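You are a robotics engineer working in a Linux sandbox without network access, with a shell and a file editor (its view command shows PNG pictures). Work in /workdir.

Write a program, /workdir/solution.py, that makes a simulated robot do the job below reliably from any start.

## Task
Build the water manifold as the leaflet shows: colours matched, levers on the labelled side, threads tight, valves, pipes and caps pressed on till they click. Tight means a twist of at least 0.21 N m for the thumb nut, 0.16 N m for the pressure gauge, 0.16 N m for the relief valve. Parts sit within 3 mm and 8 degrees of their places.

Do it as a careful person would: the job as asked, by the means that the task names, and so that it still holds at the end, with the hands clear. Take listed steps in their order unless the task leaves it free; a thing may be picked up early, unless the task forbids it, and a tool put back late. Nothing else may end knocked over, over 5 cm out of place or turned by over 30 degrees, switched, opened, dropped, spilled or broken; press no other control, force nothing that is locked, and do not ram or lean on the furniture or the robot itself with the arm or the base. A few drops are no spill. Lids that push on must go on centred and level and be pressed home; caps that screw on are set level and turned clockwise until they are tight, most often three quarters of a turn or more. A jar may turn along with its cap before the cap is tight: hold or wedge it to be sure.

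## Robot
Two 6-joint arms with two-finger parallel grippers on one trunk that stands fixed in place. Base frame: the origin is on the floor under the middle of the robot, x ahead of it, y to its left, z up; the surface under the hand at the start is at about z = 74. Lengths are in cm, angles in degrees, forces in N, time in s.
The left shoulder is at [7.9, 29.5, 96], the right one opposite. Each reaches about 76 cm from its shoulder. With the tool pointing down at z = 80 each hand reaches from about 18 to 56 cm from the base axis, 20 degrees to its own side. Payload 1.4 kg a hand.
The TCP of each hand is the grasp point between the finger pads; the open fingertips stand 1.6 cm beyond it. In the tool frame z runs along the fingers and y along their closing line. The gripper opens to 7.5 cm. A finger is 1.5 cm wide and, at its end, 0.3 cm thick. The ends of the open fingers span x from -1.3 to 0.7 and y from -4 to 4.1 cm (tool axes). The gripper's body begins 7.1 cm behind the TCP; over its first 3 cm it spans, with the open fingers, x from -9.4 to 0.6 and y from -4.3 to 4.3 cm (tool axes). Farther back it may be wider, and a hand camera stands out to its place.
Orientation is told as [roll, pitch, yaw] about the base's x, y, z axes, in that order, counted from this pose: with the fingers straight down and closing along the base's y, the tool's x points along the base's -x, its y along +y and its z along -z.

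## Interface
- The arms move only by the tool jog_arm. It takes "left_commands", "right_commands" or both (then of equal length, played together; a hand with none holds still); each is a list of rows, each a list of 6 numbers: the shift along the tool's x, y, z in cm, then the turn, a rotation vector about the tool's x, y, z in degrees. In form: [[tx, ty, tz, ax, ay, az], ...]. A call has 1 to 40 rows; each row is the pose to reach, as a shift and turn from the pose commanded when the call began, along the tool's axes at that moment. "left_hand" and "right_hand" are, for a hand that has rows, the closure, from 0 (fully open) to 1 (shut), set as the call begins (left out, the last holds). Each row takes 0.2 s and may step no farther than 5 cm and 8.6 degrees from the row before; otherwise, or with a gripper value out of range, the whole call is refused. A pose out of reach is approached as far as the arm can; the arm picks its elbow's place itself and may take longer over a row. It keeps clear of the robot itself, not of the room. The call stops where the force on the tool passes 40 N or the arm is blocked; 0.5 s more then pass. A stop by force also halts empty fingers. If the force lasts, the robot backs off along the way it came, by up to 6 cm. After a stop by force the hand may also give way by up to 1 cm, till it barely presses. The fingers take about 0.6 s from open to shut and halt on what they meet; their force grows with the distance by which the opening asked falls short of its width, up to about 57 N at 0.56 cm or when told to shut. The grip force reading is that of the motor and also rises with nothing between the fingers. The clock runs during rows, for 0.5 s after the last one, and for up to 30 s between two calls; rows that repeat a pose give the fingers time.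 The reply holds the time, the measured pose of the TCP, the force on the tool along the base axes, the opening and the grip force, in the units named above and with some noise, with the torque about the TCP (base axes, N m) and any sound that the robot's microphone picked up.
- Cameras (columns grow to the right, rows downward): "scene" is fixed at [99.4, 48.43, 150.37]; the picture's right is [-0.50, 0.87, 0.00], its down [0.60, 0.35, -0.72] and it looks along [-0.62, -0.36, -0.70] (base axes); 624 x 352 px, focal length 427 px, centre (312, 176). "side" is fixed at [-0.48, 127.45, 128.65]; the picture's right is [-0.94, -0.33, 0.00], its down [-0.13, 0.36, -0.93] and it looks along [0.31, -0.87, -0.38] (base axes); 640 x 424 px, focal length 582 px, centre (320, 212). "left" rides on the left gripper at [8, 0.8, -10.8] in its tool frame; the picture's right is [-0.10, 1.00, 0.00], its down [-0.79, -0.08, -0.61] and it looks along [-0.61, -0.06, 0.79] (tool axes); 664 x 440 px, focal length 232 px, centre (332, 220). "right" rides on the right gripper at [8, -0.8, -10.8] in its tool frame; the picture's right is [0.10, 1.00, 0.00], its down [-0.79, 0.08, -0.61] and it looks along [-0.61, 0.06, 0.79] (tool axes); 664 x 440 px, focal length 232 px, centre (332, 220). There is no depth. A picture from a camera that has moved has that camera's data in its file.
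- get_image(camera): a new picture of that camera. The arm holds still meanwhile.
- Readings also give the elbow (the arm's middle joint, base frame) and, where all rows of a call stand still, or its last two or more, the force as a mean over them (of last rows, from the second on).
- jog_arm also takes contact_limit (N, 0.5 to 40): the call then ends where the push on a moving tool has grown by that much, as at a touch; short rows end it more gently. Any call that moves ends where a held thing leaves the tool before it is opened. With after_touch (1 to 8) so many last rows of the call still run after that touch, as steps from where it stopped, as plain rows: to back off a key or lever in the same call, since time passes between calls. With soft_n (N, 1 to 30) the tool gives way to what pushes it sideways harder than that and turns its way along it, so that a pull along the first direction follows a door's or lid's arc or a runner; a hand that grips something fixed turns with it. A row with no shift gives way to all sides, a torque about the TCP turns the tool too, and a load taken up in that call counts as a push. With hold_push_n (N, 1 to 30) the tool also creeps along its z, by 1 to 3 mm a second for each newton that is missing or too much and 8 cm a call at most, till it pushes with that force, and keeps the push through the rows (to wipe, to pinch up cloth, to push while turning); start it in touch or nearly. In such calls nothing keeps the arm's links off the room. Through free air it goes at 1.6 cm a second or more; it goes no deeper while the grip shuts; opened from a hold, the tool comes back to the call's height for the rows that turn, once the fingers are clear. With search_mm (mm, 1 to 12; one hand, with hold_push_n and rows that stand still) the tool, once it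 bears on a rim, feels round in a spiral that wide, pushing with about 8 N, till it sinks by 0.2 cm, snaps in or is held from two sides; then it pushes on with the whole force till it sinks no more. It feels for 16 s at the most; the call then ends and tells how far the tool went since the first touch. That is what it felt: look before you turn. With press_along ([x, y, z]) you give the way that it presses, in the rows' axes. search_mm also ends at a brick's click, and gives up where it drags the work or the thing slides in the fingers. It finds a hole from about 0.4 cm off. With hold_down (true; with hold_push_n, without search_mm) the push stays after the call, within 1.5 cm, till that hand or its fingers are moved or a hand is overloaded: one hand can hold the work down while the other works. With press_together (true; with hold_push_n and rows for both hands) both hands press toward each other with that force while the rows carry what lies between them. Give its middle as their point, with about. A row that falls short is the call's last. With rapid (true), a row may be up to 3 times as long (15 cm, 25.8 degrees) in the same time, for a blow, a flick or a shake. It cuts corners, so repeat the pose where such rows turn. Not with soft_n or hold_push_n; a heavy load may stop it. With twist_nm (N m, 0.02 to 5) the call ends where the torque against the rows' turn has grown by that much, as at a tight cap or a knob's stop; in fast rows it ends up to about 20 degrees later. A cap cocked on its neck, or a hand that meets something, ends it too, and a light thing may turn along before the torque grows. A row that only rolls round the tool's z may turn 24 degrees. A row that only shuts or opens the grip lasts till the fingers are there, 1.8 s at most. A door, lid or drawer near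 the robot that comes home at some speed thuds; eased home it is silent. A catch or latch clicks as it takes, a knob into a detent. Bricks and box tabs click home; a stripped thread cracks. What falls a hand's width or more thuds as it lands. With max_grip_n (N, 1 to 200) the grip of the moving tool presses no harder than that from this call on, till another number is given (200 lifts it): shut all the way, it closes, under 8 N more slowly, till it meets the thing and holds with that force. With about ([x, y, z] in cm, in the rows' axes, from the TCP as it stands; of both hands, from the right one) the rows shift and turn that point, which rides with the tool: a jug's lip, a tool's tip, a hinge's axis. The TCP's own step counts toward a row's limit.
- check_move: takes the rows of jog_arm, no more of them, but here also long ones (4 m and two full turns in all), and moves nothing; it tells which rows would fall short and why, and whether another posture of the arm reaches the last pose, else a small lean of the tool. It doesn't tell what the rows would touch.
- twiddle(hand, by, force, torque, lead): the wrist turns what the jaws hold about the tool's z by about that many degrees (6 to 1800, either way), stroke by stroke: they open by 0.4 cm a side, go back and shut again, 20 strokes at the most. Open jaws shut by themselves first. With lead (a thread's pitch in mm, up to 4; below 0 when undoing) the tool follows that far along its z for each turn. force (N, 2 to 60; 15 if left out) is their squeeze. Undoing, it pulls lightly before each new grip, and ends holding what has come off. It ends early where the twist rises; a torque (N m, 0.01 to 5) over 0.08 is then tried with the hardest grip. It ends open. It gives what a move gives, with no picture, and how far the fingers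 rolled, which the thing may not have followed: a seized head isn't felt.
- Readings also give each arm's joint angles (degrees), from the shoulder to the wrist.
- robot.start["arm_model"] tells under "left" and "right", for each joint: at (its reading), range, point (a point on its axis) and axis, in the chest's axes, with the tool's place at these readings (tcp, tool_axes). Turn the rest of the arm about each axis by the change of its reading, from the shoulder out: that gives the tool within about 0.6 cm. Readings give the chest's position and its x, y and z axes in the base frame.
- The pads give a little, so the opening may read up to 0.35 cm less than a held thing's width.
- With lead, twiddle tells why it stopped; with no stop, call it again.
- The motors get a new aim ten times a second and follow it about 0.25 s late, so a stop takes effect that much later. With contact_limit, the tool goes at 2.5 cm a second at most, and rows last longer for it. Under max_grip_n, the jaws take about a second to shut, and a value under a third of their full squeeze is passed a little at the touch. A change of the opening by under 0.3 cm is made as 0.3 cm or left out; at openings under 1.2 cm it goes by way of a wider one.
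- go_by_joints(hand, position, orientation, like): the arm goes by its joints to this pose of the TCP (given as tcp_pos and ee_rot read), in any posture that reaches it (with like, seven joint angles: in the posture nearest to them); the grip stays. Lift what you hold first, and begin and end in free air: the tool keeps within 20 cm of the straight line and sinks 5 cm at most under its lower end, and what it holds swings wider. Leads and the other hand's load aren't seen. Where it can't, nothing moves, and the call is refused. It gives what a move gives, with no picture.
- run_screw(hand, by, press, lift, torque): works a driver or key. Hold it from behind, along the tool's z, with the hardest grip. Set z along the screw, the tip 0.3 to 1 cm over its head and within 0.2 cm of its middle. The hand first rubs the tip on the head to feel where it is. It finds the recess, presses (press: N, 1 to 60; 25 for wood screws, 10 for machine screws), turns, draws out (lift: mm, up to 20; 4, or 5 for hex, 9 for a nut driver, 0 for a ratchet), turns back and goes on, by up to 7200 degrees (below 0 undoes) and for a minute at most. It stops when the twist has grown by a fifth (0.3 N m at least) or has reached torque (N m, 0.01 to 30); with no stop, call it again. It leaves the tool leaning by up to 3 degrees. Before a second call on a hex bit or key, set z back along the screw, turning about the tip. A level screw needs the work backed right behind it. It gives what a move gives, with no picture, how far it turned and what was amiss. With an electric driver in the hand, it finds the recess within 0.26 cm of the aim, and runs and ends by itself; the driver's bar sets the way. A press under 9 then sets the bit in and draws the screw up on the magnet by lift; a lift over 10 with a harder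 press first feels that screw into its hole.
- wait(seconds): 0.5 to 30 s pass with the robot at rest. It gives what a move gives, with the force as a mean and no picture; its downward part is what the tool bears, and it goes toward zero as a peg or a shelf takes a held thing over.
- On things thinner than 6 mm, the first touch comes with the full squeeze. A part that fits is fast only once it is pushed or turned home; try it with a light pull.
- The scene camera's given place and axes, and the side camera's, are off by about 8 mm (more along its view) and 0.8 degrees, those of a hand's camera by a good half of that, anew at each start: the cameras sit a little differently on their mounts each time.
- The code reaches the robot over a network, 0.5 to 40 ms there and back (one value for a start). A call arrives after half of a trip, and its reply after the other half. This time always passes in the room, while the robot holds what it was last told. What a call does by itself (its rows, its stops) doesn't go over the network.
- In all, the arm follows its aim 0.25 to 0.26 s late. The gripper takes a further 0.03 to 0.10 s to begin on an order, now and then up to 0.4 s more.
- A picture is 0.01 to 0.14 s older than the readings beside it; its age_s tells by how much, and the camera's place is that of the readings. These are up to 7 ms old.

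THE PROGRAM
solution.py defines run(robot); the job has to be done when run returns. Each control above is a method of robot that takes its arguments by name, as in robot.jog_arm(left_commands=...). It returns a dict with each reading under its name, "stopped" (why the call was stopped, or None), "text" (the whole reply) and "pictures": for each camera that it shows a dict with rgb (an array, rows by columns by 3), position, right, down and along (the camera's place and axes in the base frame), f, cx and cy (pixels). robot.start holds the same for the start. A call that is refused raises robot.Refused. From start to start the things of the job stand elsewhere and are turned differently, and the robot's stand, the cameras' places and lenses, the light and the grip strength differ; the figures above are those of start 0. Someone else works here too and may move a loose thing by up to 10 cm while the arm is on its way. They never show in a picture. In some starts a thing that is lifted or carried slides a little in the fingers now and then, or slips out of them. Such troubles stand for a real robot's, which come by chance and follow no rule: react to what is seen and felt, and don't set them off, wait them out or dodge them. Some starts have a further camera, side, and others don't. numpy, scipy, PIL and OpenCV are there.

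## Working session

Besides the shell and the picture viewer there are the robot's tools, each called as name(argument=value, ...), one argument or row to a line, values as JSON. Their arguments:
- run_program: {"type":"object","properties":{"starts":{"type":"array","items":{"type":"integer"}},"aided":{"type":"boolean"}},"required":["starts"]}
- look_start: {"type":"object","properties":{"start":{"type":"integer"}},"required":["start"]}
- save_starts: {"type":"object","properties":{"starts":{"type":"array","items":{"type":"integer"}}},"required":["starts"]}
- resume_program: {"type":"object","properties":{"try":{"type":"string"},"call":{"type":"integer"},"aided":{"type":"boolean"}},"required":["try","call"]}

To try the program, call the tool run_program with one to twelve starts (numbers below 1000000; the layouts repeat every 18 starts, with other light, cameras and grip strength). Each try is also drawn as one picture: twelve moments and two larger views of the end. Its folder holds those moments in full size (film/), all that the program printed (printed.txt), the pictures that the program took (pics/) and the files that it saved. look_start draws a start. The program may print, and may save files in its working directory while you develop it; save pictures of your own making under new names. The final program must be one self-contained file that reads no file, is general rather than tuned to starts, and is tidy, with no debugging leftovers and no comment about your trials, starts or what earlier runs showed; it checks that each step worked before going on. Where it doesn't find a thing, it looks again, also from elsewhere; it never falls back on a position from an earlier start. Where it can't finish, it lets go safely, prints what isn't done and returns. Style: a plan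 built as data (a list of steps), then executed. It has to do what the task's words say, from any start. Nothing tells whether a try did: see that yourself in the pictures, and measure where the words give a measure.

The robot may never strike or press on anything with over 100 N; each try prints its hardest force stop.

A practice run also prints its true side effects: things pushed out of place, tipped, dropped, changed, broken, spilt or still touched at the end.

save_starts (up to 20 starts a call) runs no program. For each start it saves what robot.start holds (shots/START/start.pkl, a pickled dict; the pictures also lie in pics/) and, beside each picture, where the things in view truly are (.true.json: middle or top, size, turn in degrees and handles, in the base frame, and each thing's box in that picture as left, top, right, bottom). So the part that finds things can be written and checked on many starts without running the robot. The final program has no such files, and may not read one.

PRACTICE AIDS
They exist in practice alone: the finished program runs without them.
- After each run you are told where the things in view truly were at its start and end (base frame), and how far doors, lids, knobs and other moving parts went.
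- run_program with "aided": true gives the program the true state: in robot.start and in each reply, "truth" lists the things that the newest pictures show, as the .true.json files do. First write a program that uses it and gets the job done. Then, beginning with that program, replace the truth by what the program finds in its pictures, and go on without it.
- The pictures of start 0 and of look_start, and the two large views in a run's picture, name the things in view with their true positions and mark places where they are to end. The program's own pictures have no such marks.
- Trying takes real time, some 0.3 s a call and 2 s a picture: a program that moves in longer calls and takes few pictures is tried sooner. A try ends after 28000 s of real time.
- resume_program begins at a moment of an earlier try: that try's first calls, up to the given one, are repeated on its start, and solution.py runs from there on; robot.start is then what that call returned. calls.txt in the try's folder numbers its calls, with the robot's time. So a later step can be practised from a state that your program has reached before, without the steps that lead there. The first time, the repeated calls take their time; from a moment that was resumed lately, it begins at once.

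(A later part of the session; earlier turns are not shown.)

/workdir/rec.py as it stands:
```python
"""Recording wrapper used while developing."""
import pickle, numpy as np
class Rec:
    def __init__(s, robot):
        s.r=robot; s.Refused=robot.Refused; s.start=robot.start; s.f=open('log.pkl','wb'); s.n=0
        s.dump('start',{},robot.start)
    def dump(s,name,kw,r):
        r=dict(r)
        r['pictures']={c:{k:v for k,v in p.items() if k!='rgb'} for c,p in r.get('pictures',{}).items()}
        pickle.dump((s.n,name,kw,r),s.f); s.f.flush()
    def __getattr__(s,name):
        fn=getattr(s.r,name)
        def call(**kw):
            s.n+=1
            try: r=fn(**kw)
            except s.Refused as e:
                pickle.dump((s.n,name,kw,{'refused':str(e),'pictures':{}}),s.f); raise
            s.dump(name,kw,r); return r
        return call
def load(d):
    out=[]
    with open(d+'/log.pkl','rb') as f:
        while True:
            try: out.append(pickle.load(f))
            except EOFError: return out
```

run_program(
  starts=[73,77,79,75,83,81,87,78,82,84,86,89],
  aided=true,
)

```text
start 73: the program ran to its end; ended at 3001 s after 2332 calls; force stops 0; side effects: mf pipe white is still touched; picture: runs/031_start73/film.png
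truly, at the start (base frame, cm): mounting plate middle [35.5, -1.0, 76.7], turned -90.0 degrees; manifold bar middle [19.0, -1.6, 76.1], turned -90.0 degrees; spacer sleeve middle [18.2, 46.2, 75.1], turned 6.0 degrees; spacer sleeve middle [19.4, 41.5, 75.5], turned 74.0 degrees; thumb nut middle [31.3, 40.3, 75.2], turned 115.0 degrees; thumb nut middle [27.3, 32.7, 75.2], turned -155.0 degrees; blue lever valve middle [37.5, 28.7, 76.9], turned -90.0 degrees; blue pipe middle [38.5, -30.7, 77.8], turned -90.0 degrees; test cap middle [31.0, -25.1, 75.5], turned -90.0 degrees; red lever valve middle [36.1, 35.5, 75.4], turned -89.0 degrees; red pipe middle [35.5, -49.4, 74.9], turned -87.0 degrees; test cap middle [26.4, -40.9, 75.5], turned 89.0 degrees; white lever valve middle [37.5, 23.1, 76.9], turned -90.0 degrees; white pipe middle [38.5, -25.1, 77.8], turned -90.0 degrees; test cap middle [31.0, -36.3, 75.5], turned -90.0 degrees; green lever valve middle [49.3, 37.7, 75.0], turned 16.0 degrees
truly, at the end (base frame, cm): mounting plate middle [35.7, -0.9, 76.7], turned -90.0 degrees; manifold bar middle [34.4, -0.8, 79.2], turned -90.0 degrees; spacer sleeve middle [35.8, -16.1, 76.0], turned 101.0 degrees; spacer sleeve middle [35.6, 14.4, 76.0], turned 19.0 degrees; thumb nut middle [35.8, -16.1, 78.3], turned -9.0 degrees; thumb nut middle [35.6, 14.3, 78.3], turned -77.0 degrees; blue lever valve middle [35.0, 5.9, 82.4], turned -90.0 degrees; blue pipe middle [35.5, 5.9, 86.9], turned -32.0 degrees; test cap middle [30.9, -25.0, 75.5], turned -90.0 degrees; red lever valve middle [35.1, 1.4, 82.4], turned -91.0 degrees; red pipe middle [35.6, 1.4, 86.9], turned 79.0 degrees; test cap middle [26.2, -40.8, 75.5], turned 89.0 degrees; white lever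 valve middle [35.1, -3.1, 82.4], turned -90.0 degrees; white pipe middle [35.5, -3.1, 89.4], turned -55.0 degrees; test cap middle [30.9, -36.2, 75.5], turned -90.0 degrees; green lever valve middle [35.1, -7.6, 82.4], turned -89.0 degrees
relief valve: the relief valve had to be pushed into the open first
relief valve: the relief valve does not find its way in
relief valve: the fingers lost the relief valve
relief valve: the relief valve is not where it was
relief valve: the relief valve is not where it was
relief valve: the relief valve is not where it was
relief valve: the relief valve is not where it was
pipe 2: the red pipe is not where it was

start 77: the program ran to its end; ended at 2527 s after 1922 calls; force stops 0; side effects: none; picture: runs/031_start77/film.png
truly, at the start (base frame, cm): mounting plate middle [35.5, 9.0, 76.7], turned -90.0 degrees; manifold bar middle [21.0, 7.7, 76.1], turned -95.0 degrees; spacer sleeve middle [24.7, 46.1, 75.5], turned 42.0 degrees; spacer sleeve middle [18.1, 47.4, 75.5], turned -154.0 degrees; thumb nut middle [15.6, 56.9, 74.8], turned -54.0 degrees; thumb nut middle [18.6, 40.2, 75.2], turned -75.0 degrees; blue lever valve middle [40.7, 42.8, 75.4], turned 57.0 degrees; blue pipe middle [38.5, -20.7, 77.8], turned -90.0 degrees; test cap middle [33.1, -29.6, 75.5], turned 39.0 degrees; red lever valve middle [46.5, 53.3, 75.0], turned 2.0 degrees; red pipe middle [29.2, -39.7, 74.9], turned 45.0 degrees; test cap middle [31.0, -20.7, 75.5], turned -90.0 degrees; white lever valve middle [47.1, 39.2, 75.0], turned -73.0 degrees; white pipe middle [38.5, -15.1, 77.8], turned -90.0 degrees; test cap middle [24.1, -21.3, 75.5], turned -11.0 degrees; green lever valve middle [34.9, 46.4, 75.4],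 turned 9.0 degrees
truly, at the end (base frame, cm): mounting plate middle [35.6, 9.0, 76.7], turned -90.0 degrees; manifold bar middle [34.3, 9.1, 79.2], turned -90.0 degrees; spacer sleeve middle [35.6, 24.2, 76.0], turned 28.0 degrees; spacer sleeve middle [35.7, -6.2, 76.0], turned 25.0 degrees; thumb nut middle [35.7, -6.2, 78.3], turned 172.0 degrees; thumb nut middle [35.6, 24.2, 78.3], turned 26.0 degrees; blue lever valve middle [35.0, 15.9, 82.4], turned -90.0 degrees; blue pipe middle [35.5, 15.9, 86.9], turned -33.0 degrees; test cap middle [35.5, 6.8, 90.1], turned 100.0 degrees; red lever valve middle [35.0, 11.4, 82.4], turned -89.0 degrees; red pipe middle [35.5, 11.4, 86.9], turned -144.0 degrees; test cap middle [35.5, 15.9, 90.1], turned -91.0 degrees; white lever valve middle [35.0, 6.9, 82.4], turned -91.0 degrees; white pipe middle [35.5, 6.8, 86.9], turned -68.0 degrees; test cap middle [35.5, 11.4, 90.1], turned -9.0 degrees; green lever valve middle [35.0, 2.3, 82.4], turned -88.0 degrees
spacer at the far end: the spacer sleeve is not home yet

start 79: the program ran to its end; ended at 2602 s after 1978 calls; force stops 0; side effects: none; picture: runs/031_start79/film.png
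truly, at the start (base frame, cm): mounting plate middle [50.5, 14.0, 76.7], turned -90.0 degrees; manifold bar middle [33.7, 15.5, 76.1], turned -86.0 degrees; spacer sleeve middle [37.6, 50.8, 75.5], turned -40.0 degrees; spacer sleeve middle [34.4, 45.9, 75.5], turned -159.0 degrees; thumb nut middle [44.7, 56.0, 75.2], turned 164.0 degrees; thumb nut middle [44.0, 47.5, 75.2], turned -125.0 degrees; blue lever valve middle [52.5, 43.7, 76.9], turned -90.0 degrees; blue pipe middle [53.5, -15.7, 77.8], turned -90.0 degrees; test cap middle [46.0, -10.1, 75.5], turned -90.0 degrees; red lever valve middle [55.5, 55.7, 75.4], turned 139.0 degrees; red pipe middle [58.9, -36.3, 74.9], turned 169.0 degrees; test cap middle [37.2, -8.2, 75.5], turned -6.0 degrees; white lever valve middle [63.5, 43.0, 75.0], turned 117.0 degrees; white pipe middle [53.5, -10.1, 77.8], turned -90.0 degrees; test cap middle [46.0, -21.3, 75.5], turned -90.0 degrees; green lever valve middle [61.6, 54.1, 75.0], turned 89.0 degrees
truly, at the end (base frame, cm): mounting plate middle [50.5, 13.9, 76.7], turned -90.0 degrees; manifold bar middle [49.2, 14.0, 79.2], turned -90.0 degrees; spacer sleeve middle [50.5, -1.3, 76.0], turned -42.0 degrees; spacer sleeve middle [50.5, 29.2, 76.0], turned 169.0 degrees; thumb nut middle [50.5, -1.3, 78.3], turned 90.0 degrees; thumb nut middle [50.5, 29.1, 78.3], turned -108.0 degrees; blue lever valve middle [49.9, 20.8, 82.4], turned -90.0 degrees; blue pipe middle [50.4, 20.8, 86.9], turned -49.0 degrees; test cap middle [50.4, 20.8, 90.1], turned -15.0 degrees; red lever valve middle [49.9, 16.2, 82.4], turned -88.0 degrees; red pipe middle [50.4, 16.3, 86.9], turned -19.0 degrees; test cap middle [50.4, 16.3, 90.1], turned 70.0 degrees; white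 lever valve middle [49.9, 11.8, 82.4], turned -90.0 degrees; white pipe middle [50.4, 11.8, 86.9], turned -30.0 degrees; test cap middle [50.4, 11.8, 90.1], turned -29.0 degrees; green lever valve middle [49.9, 7.3, 82.4], turned -90.0 degrees

start 75: the program ran to its end; ended at 2221 s after 1631 calls; force stops 0; side effects: none; picture: runs/031_start75/film.png
truly, at the start (base frame, cm): mounting plate middle [35.5, -6.0, 76.7], turned -90.0 degrees; manifold bar middle [19.6, -5.0, 76.1], turned -90.0 degrees; spacer sleeve middle [24.5, 43.0, 75.1], turned -113.0 degrees; spacer sleeve middle [26.1, 25.8, 75.5], turned 10.0 degrees; thumb nut middle [28.0, 34.1, 75.2], turned -22.0 degrees; thumb nut middle [29.0, 20.5, 75.2], turned -90.0 degrees; blue lever valve middle [46.8, 27.7, 75.0], turned 95.0 degrees; blue pipe middle [38.5, -35.7, 77.8], turned -90.0 degrees; test cap middle [26.7, -44.8, 75.5], turned -115.0 degrees; red lever valve middle [37.5, 34.9, 76.9], turned -90.0 degrees; red pipe middle [22.8, -54.2, 74.9], turned -87.0 degrees; test cap middle [31.0, -35.7, 75.5], turned -90.0 degrees; white lever valve middle [37.5, 18.1, 76.9], turned -90.0 degrees; white pipe middle [38.5, -30.1, 77.8], turned -90.0 degrees; test cap middle [31.6, -45.1, 75.5], turned 19.0 degrees; green lever valve middle [39.0, 30.3, 76.9], turned -71.0 degrees
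truly, at the end (base frame, cm): mounting plate middle [35.6, -6.0, 76.7], turned -90.0 degrees; manifold bar middle [34.3, -6.0, 79.2], turned -90.0 degrees; spacer sleeve middle [35.6, -21.2, 76.0], turned 97.0 degrees; spacer sleeve middle [35.6, 9.2, 76.0], turned 39.0 degrees; thumb nut middle [35.6, -21.2, 78.3], turned 164.0 degrees; thumb nut middle [35.6, 9.2, 78.3], turned -120.0 degrees; blue lever valve middle [35.0, 0.6, 82.4], turned -81.0 degrees; blue pipe middle [35.6, 0.7, 86.9], turned -13.0 degrees; test cap middle [35.5, -8.3, 90.1], turned -49.0 degrees; red lever valve middle [35.0, -3.8, 82.4], turned -89.0 degrees; red pipe middle [35.5, -3.8, 86.9], turned -31.0 degrees; test cap middle [35.6, 0.7, 90.1], turned -13.0 degrees; white lever valve middle [35.0, -8.3, 82.4], turned -91.0 degrees; white pipe middle [35.5, -8.3, 86.9], turned -72.0 degrees; test cap middle [35.5, -3.8, 90.1], turned 50.0 degrees; green lever valve middle [35.0, -12.8, 82.4], turned -90.0 degrees
relief valve: the relief valve slipped out of the right hand
relief valve: the right arm was stopped: a row fell short
pipe 2: the red pipe is not where it was

start 83: the program ran to its end; ended at 2709 s after 2146 calls; force stops 0; side effects: none; picture: runs/031_start83/film.png
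truly, at the start (base frame, cm): mounting plate middle [50.5, 4.0, 76.7], turned -90.0 degrees; manifold bar middle [36.1, 3.4, 76.1], turned -91.0 degrees; spacer sleeve middle [36.3, 46.8, 75.5], turned 93.0 degrees; spacer sleeve middle [31.6, 52.1, 75.1], turned -19.0 degrees; thumb nut middle [34.3, 36.7, 75.2], turned -156.0 degrees; thumb nut middle [40.0, 53.2, 74.8], turned 59.0 degrees; blue lever valve middle [48.5, 45.7, 75.4], turned -112.0 degrees; blue pipe middle [61.5, -34.2, 74.9], turned 13.0 degrees; test cap middle [46.0, -20.1, 75.5], turned -90.0 degrees; red lever valve middle [62.0, 31.5, 75.0], turned -19.0 degrees; red pipe middle [40.0, -39.1, 75.3], turned -85.0 degrees; test cap middle [34.4, -28.9, 75.5], turned -4.0 degrees; white lever valve middle [52.5, 28.1, 76.9], turned -90.0 degrees; white pipe middle [53.5, -20.1, 77.8], turned -90.0 degrees; test cap middle [56.0, -36.0, 75.5], turned 128.0 degrees; green lever valve middle [56.7, 41.5, 75.5], turned -9.0 degrees
truly, at the end (base frame, cm): mounting plate middle [50.6, 4.0, 76.7], turned -90.0 degrees; manifold bar middle [49.3, 4.0, 79.2], turned -90.0 degrees; spacer sleeve middle [50.5, 19.2, 76.0], turned -11.0 degrees; spacer sleeve middle [50.8, -11.2, 76.0], turned -152.0 degrees; thumb nut middle [50.5, 19.2, 78.3], turned -68.0 degrees; thumb nut middle [50.7, -11.2, 78.3], turned 15.0 degrees; blue lever valve middle [49.9, 10.6, 82.4], turned -74.0 degrees; blue pipe middle [50.4, 10.8, 86.9], turned -139.0 degrees; test cap middle [50.4, 10.8, 90.1], turned -18.0 degrees; red lever valve middle [49.9, 6.3, 82.4], turned -89.0 degrees; red pipe middle [50.5, 6.3, 86.9], turned -88.0 degrees; test cap middle [50.5, 6.3, 90.1], turned 72.0 degrees; white lever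 valve middle [50.0, 1.8, 82.4], turned -89.0 degrees; white pipe middle [50.5, 1.9, 86.9], turned -89.0 degrees; test cap middle [50.5, 1.9, 90.1], turned 143.0 degrees; green lever valve middle [50.0, -2.7, 82.4], turned -89.0 degrees
pipe 4: the green pipe does not find its way in
the right arm was stopped: a row fell short

start 81: the program ran to its end; ended at 2439 s after 1826 calls; force stops 0; side effects: none; picture: runs/031_start81/film.png
truly, at the start (base frame, cm): mounting plate middle [35.5, -6.0, 76.7], turned -90.0 degrees; manifold bar middle [19.6, -6.5, 76.1], turned -88.0 degrees; spacer sleeve middle [19.2, 29.8, 75.5], turned 138.0 degrees; spacer sleeve middle [21.5, 20.5, 75.5], turned -90.0 degrees; thumb nut middle [26.8, 34.5, 75.2], turned 131.0 degrees; thumb nut middle [26.9, 27.6, 75.2], turned 153.0 degrees; blue lever valve middle [40.2, 37.3, 76.9], turned 115.0 degrees; blue pipe middle [38.5, -35.7, 77.8], turned -90.0 degrees; test cap middle [31.0, -30.1, 75.5], turned -90.0 degrees; red lever valve middle [46.1, 30.4, 75.0], turned -174.0 degrees; red pipe middle [33.3, -47.0, 75.3], turned -114.0 degrees; test cap middle [47.5, -44.2, 75.1], turned 162.0 degrees; white lever valve middle [37.5, 18.1, 76.9], turned -90.0 degrees; white pipe middle [38.5, -30.1, 77.8], turned -90.0 degrees; test cap middle [31.0, -41.3, 75.5], turned -90.0 degrees; green lever valve middle [32.6, 29.1, 75.4], turned 105.0 degrees
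truly, at the end (base frame, cm): mounting plate middle [35.6, -6.0, 76.7], turned -89.0 degrees; manifold bar middle [34.3, -6.1, 79.2], turned -89.0 degrees; spacer sleeve middle [35.8, -21.2, 76.0], turned 120.0 degrees; spacer sleeve middle [35.4, 9.2, 76.0], turned -47.0 degrees; thumb nut middle [35.7, -21.2, 78.3], turned -65.0 degrees; thumb nut middle [35.4, 9.2, 78.3], turned 151.0 degrees; blue lever valve middle [34.8, 0.7, 82.4], turned -91.0 degrees; blue pipe middle [35.4, 0.6, 86.9], turned -78.0 degrees; test cap middle [35.4, 0.6, 90.1], turned -63.0 degrees; red lever valve middle [34.9, -3.9, 82.4], turned -89.0 degrees; red pipe middle [35.4, -3.9, 86.9], turned 45.0 degrees; test cap middle [35.5, -8.4, 90.1], turned -139.0 degrees; white lever valve middle [34.9, -8.4, 82.4], turned -90.0 degrees; white pipe middle [35.5, -8.4, 86.9], turned -46.0 degrees; test cap middle [35.4, -3.9, 90.1], turned -16.0 degrees; green lever valve middle [35.0, -12.9, 82.4], turned -88.0 degrees

start 87: the program ran to its end; ended at 2734 s after 2204 calls; force stops 0; side effects: none; picture: runs/031_start87/film.png
truly, at the start (base frame, cm): mounting plate middle [45.5, -1.0, 76.7], turned -90.0 degrees; manifold bar middle [28.4, -1.8, 76.1], turned -82.0 degrees; spacer sleeve middle [28.3, 32.3, 75.5], turned -47.0 degrees; spacer sleeve middle [29.6, 25.1, 75.5], turned 94.0 degrees; thumb nut middle [29.2, 41.5, 75.2], turned 101.0 degrees; thumb nut middle [35.2, 45.5, 74.8], turned 128.0 degrees; blue lever valve middle [44.5, 34.8, 75.4], turned 129.0 degrees; blue pipe middle [55.8, -38.4, 74.9], turned -6.0 degrees; test cap middle [41.0, -25.1, 75.5], turned -90.0 degrees; red lever valve middle [56.8, 39.7, 75.0], turned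 -18.0 degrees; red pipe middle [36.5, -50.5, 74.9], turned 91.0 degrees; test cap middle [35.1, -30.0, 75.5], turned -7.0 degrees; white lever valve middle [58.8, 32.5, 75.0], turned -94.0 degrees; white pipe middle [48.5, -25.1, 77.8], turned -90.0 degrees; test cap middle [40.4, -40.8, 75.5], turned 92.0 degrees; green lever valve middle [44.4, 42.8, 76.9], turned 160.0 degrees
truly, at the end (base frame, cm): mounting plate middle [45.7, -1.0, 76.7], turned -90.0 degrees; manifold bar middle [44.4, -1.1, 79.2], turned -90.0 degrees; spacer sleeve middle [45.7, -16.3, 76.0], turned -49.0 degrees; spacer sleeve middle [45.7, 14.2, 76.0], turned 47.0 degrees; thumb nut middle [45.7, 14.2, 78.3], turned 102.0 degrees; thumb nut middle [45.7, -16.2, 78.3], turned -155.0 degrees; blue lever valve middle [45.1, 5.6, 82.4], turned -84.0 degrees; blue pipe middle [45.6, 5.6, 86.9], turned -114.0 degrees; test cap middle [45.6, 5.6, 90.1], turned -50.0 degrees; red lever valve middle [45.1, 1.1, 82.4], turned -89.0 degrees; red pipe middle [45.6, 1.1, 86.9], turned -29.0 degrees; test cap middle [45.6, 1.1, 90.1], turned 67.0 degrees; white lever valve middle [45.0, -3.4, 82.4], turned -90.0 degrees; white pipe middle [45.6, -3.4, 86.9], turned -60.0 degrees; test cap middle [45.6, -3.4, 90.1], turned 137.0 degrees; green lever valve middle [45.0, -7.9, 82.4], turned -90.0 degrees
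spacer at the far end: the spacer sleeve is not where it was
cap 1: the test cap is not home yet

start 78: the program ran to its end; ended at 1197 s after 714 calls; force stops 0; side effects: none; picture: runs/031_start78/film.png
truly, at the start (base frame, cm): mounting plate middle [45.5, 14.0, 76.7], turned -90.0 degrees; manifold bar middle [31.5, 13.2, 76.1], turned -89.0 degrees; spacer sleeve middle [40.2, 62.9, 75.1], turned -25.0 degrees; spacer sleeve middle [39.4, 47.9, 75.5], turned 24.0 degrees; thumb nut middle [32.1, 62.8, 74.8], turned 7.0 degrees; thumb nut middle [39.0, 40.5, 75.2], turned -90.0 degrees; blue lever valve middle [47.5, 43.7, 76.9], turned -90.0 degrees; blue pipe middle [48.5, -15.7, 77.8], turned -90.0 degrees; test cap middle [28.3, -18.8, 75.5], turned 64.0 degrees; red lever valve middle [44.0, 55.7, 75.4], turned -68.0 degrees; red pipe middle [55.9, -30.6, 74.9], turned -22.0 degrees; test cap middle [33.6, -14.7, 75.5], turned 93.0 degrees; white lever valve middle [47.5, 38.1, 76.9], turned -90.0 degrees; white pipe middle [52.1, -23.7, 75.3], turned -176.0 degrees; test cap middle [30.0, -24.9, 75.5], turned 118.0 degrees; green lever valve middle [56.9, 46.0, 75.0], turned -26.0 degrees
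truly, at the end (base frame, cm): mounting plate middle [45.7, 14.0, 76.7], turned -89.0 degrees; manifold bar middle [44.4, 14.0, 79.2], turned -89.0 degrees; spacer sleeve middle [46.0, -1.3, 76.0], turned -99.0 degrees; spacer sleeve middle [45.5, 29.2, 76.0], turned -7.0 degrees; thumb nut middle [46.0, -1.2, 78.3], turned -110.0 degrees; thumb nut middle [45.4, 29.2, 78.3], turned -92.0 degrees; blue lever valve middle [47.5, 43.7, 76.9], turned -90.0 degrees; blue pipe middle [48.5, -15.6, 77.8], turned -90.0 degrees; test cap middle [28.3, -18.8, 75.5], turned 64.0 degrees; red lever valve middle [44.0, 55.7, 75.5], turned -68.0 degrees; red pipe middle [55.9, -30.6, 74.9], turned -22.0 degrees; test cap middle [33.6, -14.6, 75.5], turned 94.0 degrees; white lever valve middle [47.5, 38.1, 76.9], turned -90.0 degrees; white pipe middle [52.2, -23.6, 75.3], turned -176.0 degrees; test cap middle [30.0, -24.9, 75.5], turned 118.0 degrees; green lever valve middle [56.9, 46.0, 75.0], turned -26.0 degrees
relief valve: the fingers do not get down to the relief valve
relief valve: no hand can get at the relief valve
relief valve: no hand can get at the relief valve
relief valve: no hand can get at the relief valve
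relief valve: no hand can get at the relief valve
relief valve: no hand can get at the relief valve
relief valve: no hand can get at the relief valve
relief valve: no hand can get at the relief valve
relief valve: the fingers do not get down to the relief valve
relief valve: no hand can get at the relief valve
relief valve: no hand can get at the relief valve
relief valve: no hand can get at the relief valve

start 82: the program ran to its end; ended at 2347 s after 1740 calls; force stops 0; side effects: none; picture: runs/031_start82/film.png
truly, at the start (base frame, cm): mounting plate middle [35.5, -6.0, 76.7], turned -90.0 degrees; manifold bar middle [21.1, -6.6, 76.1], turned -89.0 degrees; spacer sleeve middle [22.2, 36.6, 75.5], turned -179.0 degrees; spacer sleeve middle [26.4, 28.5, 75.5], turned -12.0 degrees; thumb nut middle [31.9, 43.1, 74.8], turned -75.0 degrees; thumb nut middle [21.0, 42.6, 74.8], turned 87.0 degrees; blue lever valve middle [46.8, 23.7, 75.0], turned -7.0 degrees; blue pipe middle [38.5, -35.7, 77.8], turned -90.0 degrees; test cap middle [31.0, -30.1, 75.5], turned -90.0 degrees; red lever valve middle [41.6, 34.4, 75.4], turned -12.0 degrees; red pipe middle [37.0, -55.5, 74.9], turned -52.0 degrees; test cap middle [19.2, -29.2, 75.5], turned 30.0 degrees; white lever valve middle [37.5, 18.1, 76.9], turned -90.0 degrees; white pipe middle [38.5, -30.1, 77.8], turned -90.0 degrees; test cap middle [20.2, -44.6, 75.5], turned -11.0 degrees; green lever valve middle [33.6, 30.6, 75.4], turned 97.0 degrees
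truly, at the end (base frame, cm): mounting plate middle [35.5, -6.0, 76.7], turned -90.0 degrees; manifold bar middle [34.2, -6.0, 79.2], turned -90.0 degrees; spacer sleeve middle [35.6, -21.2, 76.0], turned 75.0 degrees; spacer sleeve middle [35.5, 9.2, 76.0], turned -105.0 degrees; thumb nut middle [35.4, 9.2, 78.3], turned -178.0 degrees; thumb nut middle [35.5, -21.2, 78.3], turned 176.0 degrees; blue lever valve middle [34.8, 0.7, 82.4], turned -90.0 degrees; blue pipe middle [35.4, 0.7, 86.9], turned -16.0 degrees; test cap middle [35.4, 0.7, 90.1], turned -77.0 degrees; red lever valve middle [34.8, -3.8, 82.4], turned -91.0 degrees; red pipe middle [35.4, -3.8, 86.9], turned 165.0 degrees; test cap middle [35.4, -3.8, 90.1], turned 121.0 degrees; white lever valve middle [34.8, -8.3, 82.4], turned -90.0 degrees; white pipe middle [35.4, -8.3, 86.9], turned -91.0 degrees; test cap middle [35.4, -8.3, 90.1], turned 2.0 degrees; green lever valve middle [34.8, -12.8, 82.4], turned -91.0 degrees
spacer at the far end: the left arm was stopped: a row fell short
spacer at the far end: the left arm was stopped: a row fell short

start 84: the program ran to its end; ended at 2437 s after 1816 calls; force stops 0; side effects: none; picture: runs/031_start84/film.png
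truly, at the start (base frame, cm): mounting plate middle [40.5, 9.0, 76.7], turned -90.0 degrees; manifold bar middle [26.0, 8.9, 76.1], turned -91.0 degrees; spacer sleeve middle [26.9, 44.3, 75.5], turned -164.0 degrees; spacer sleeve middle [32.9, 42.0, 75.5], turned 178.0 degrees; thumb nut middle [24.7, 34.0, 75.2], turned 126.0 degrees; thumb nut middle [34.0, 35.5, 75.2], turned -90.0 degrees; blue lever valve middle [42.5, 38.7, 76.9], turned -90.0 degrees; blue pipe middle [43.5, -20.7, 77.8], turned -90.0 degrees; test cap middle [36.0, -15.1, 75.5], turned -90.0 degrees; red lever valve middle [42.6, 41.9, 75.6], turned 90.0 degrees; red pipe middle [42.5, -34.3, 75.3], turned 98.0 degrees; test cap middle [34.3, -30.7, 75.5], turned -101.0 degrees; white lever valve middle [42.5, 33.1, 76.9], turned -90.0 degrees; white pipe middle [43.5, -15.1, 77.8], turned -90.0 degrees; test cap middle [36.0, -26.3, 75.5], turned -90.0 degrees; green lever valve middle [52.1, 37.4, 75.0], turned -9.0 degrees
truly, at the end (base frame, cm): mounting plate middle [40.5, 9.0, 76.7], turned -88.0 degrees; manifold bar middle [39.3, 9.1, 79.2], turned -88.0 degrees; spacer sleeve middle [41.0, -6.1, 76.0], turned 75.0 degrees; spacer sleeve middle [40.1, 24.2, 76.0], turned 162.0 degrees; thumb nut middle [40.1, 24.2, 78.3], turned -179.0 degrees; thumb nut middle [41.0, -6.2, 78.3], turned 178.0 degrees; blue lever valve middle [39.7, 15.8, 82.4], turned -89.0 degrees; blue pipe middle [40.3, 15.8, 86.9], turned -28.0 degrees; test cap middle [40.3, 15.8, 90.1], turned -59.0 degrees; red lever valve middle [39.9, 11.3, 82.4], turned -88.0 degrees; red pipe middle [40.4, 11.3, 86.9], turned -88.0 degrees; test cap middle [40.5, 6.8, 90.1], turned -12.0 degrees; white lever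 valve middle [40.0, 6.8, 82.4], turned -89.0 degrees; white pipe middle [40.5, 6.8, 86.9], turned -140.0 degrees; test cap middle [40.4, 11.3, 90.1], turned -14.0 degrees; green lever valve middle [40.1, 2.3, 82.4], turned -89.0 degrees
thumb nut at the inlet end: the fingers do not get down to the thumb nut
thumb nut at the inlet end: the fingers do not get down to the thumb nut
thumb nut at the far end: the thumb nut is not where it was
pipe 2: the fingers do not get down to the red pipe
pipe 2: the red pipe is not where it was

start 86: the program ran to its end; ended at 1903 s after 1265 calls; force stops 0; side effects: none; picture: runs/031_start86/film.png
truly, at the start (base frame, cm): mounting plate middle [45.5, 4.0, 76.7], turned -90.0 degrees; manifold bar middle [32.0, 4.0, 76.1], turned -90.0 degrees; spacer sleeve middle [28.9, 35.6, 75.5], turned -137.0 degrees; spacer sleeve middle [29.3, 47.1, 75.5], turned 168.0 degrees; thumb nut middle [35.9, 40.1, 75.2], turned 54.0 degrees; thumb nut middle [37.2, 52.5, 74.8], turned 111.0 degrees; blue lever valve middle [49.2, 47.2, 76.9], turned -173.0 degrees; blue pipe middle [48.5, -25.7, 77.8], turned -90.0 degrees; test cap middle [41.0, -20.1, 75.5], turned -90.0 degrees; red lever valve middle [43.8, 46.1, 75.6], turned 29.0 degrees; red pipe middle [53.5, -44.6, 74.9], turned -47.0 degrees; test cap middle [28.3, -20.0, 75.5], turned -156.0 degrees; white lever valve middle [47.5, 28.1, 76.9], turned -90.0 degrees; white pipe middle [48.5, -20.1, 77.8], turned -90.0 degrees; test cap middle [34.7, -18.0, 75.5], turned -154.0 degrees; green lever valve middle [51.0, 36.9, 75.4], turned -83.0 degrees
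truly, at the end (base frame, cm): mounting plate middle [45.5, 4.0, 76.7], turned -90.0 degrees; manifold bar middle [44.2, 4.1, 79.2], turned -90.0 degrees; spacer sleeve middle [45.7, 19.2, 76.0], turned 169.0 degrees; spacer sleeve middle [45.5, -11.2, 76.0], turned 34.0 degrees; thumb nut middle [45.6, 19.2, 78.3], turned 127.0 degrees; thumb nut middle [45.4, -11.2, 78.3], turned 69.0 degrees; blue lever valve middle [48.3, 47.4, 76.6], turned 174.0 degrees; blue pipe middle [48.5, -25.7, 77.8], turned -90.0 degrees; test cap middle [41.0, -20.1, 75.5], turned -90.0 degrees; red lever valve middle [44.9, 6.3, 82.4], turned -89.0 degrees; red pipe middle [53.5, -44.6, 74.9], turned -47.0 degrees; test cap middle [28.3, -20.0, 75.5], turned -156.0 degrees; white lever valve middle [44.9, 1.8, 82.4], turned -89.0 degrees; white pipe middle [48.5, -20.1, 77.8], turned -90.0 degrees; test cap middle [34.7, -18.0, 75.5], turned -154.0 degrees; green lever valve middle [44.8, -2.6, 82.4], turned -91.0 degrees
valve 1: the blue lever valve slipped out of the left hand
valve 1: the blue lever valve is not where it was
valve 1: the blue lever valve is not where it was
valve 1: the blue lever valve is not where it was
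valve 1: the blue lever valve is not where it was
valve 1: the blue lever valve is not where it was
valve 1: the blue lever valve is not where it was
valve 1: the blue lever valve is not where it was
valve 1: the blue lever valve is not where it was
valve 1: the blue lever valve is not where it was
valve 1: the blue lever valve is not where it was
valve 1: the blue lever valve is not where it was

start 89: the program ran to its end; ended at 2512 s after 1911 calls; force stops 0; side effects: none; picture: runs/031_start89/film.png
truly, at the start (base frame, cm): mounting plate middle [40.5, -1.0, 76.7], turned -90.0 degrees; manifold bar middle [24.7, -1.6, 76.1], turned -93.0 degrees; spacer sleeve middle [21.7, 40.3, 75.5], turned 38.0 degrees; spacer sleeve middle [31.3, 31.6, 75.5], turned 34.0 degrees; thumb nut middle [30.0, 40.5, 75.2], turned 174.0 degrees; thumb nut middle [23.7, 27.6, 75.2], turned -150.0 degrees; blue lever valve middle [45.4, 31.4, 75.4], turned -171.0 degrees; blue pipe middle [43.5, -30.7, 77.8], turned -90.0 degrees; test cap middle [36.0, -25.1, 75.5], turned -90.0 degrees; red lever valve middle [51.5, 38.6, 75.0], turned 3.0 degrees; red pipe middle [27.8, -49.1, 74.9], turned -117.0 degrees; test cap middle [29.1, -33.2, 75.5], turned 26.0 degrees; white lever valve middle [54.9, 26.2, 75.0], turned -8.0 degrees; white pipe middle [43.5, -25.1, 77.8], turned -90.0 degrees; test cap middle [36.0, -36.3, 75.5], turned -90.0 degrees; green lever valve middle [38.6, 34.6, 75.4], turned -117.0 degrees
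truly, at the end (base frame, cm): mounting plate middle [40.5, -1.0, 76.7], turned -90.0 degrees; manifold bar middle [39.2, -0.9, 79.2], turned -90.0 degrees; spacer sleeve middle [40.6, -16.2, 76.0], turned 13.0 degrees; spacer sleeve middle [40.5, 14.2, 76.0], turned 5.0 degrees; thumb nut middle [40.5, -16.2, 78.3], turned -92.0 degrees; thumb nut middle [40.4, 14.2, 78.3], turned -32.0 degrees; blue lever valve middle [39.8, 5.8, 82.4], turned -91.0 degrees; blue pipe middle [40.4, 5.8, 86.9], turned -21.0 degrees; test cap middle [40.4, 5.8, 90.1], turned -60.0 degrees; red lever valve middle [39.8, 1.3, 82.4], turned -89.0 degrees; red pipe middle [40.4, 1.3, 86.9], turned 46.0 degrees; test cap middle [40.4, 1.3, 90.1], turned 119.0 degrees; white lever valve middle [39.8, -3.2, 82.4], turned -91.0 degrees; white pipe middle [40.4, -3.2, 86.9], turned -70.0 degrees; test cap middle [40.4, -3.2, 90.1], turned -29.0 degrees; green lever valve middle [39.8, -7.7, 82.4], turned -89.0 degrees
spacer at the far end: the spacer sleeve is not where it was
pipe 3: the white pipe is not home yet
```

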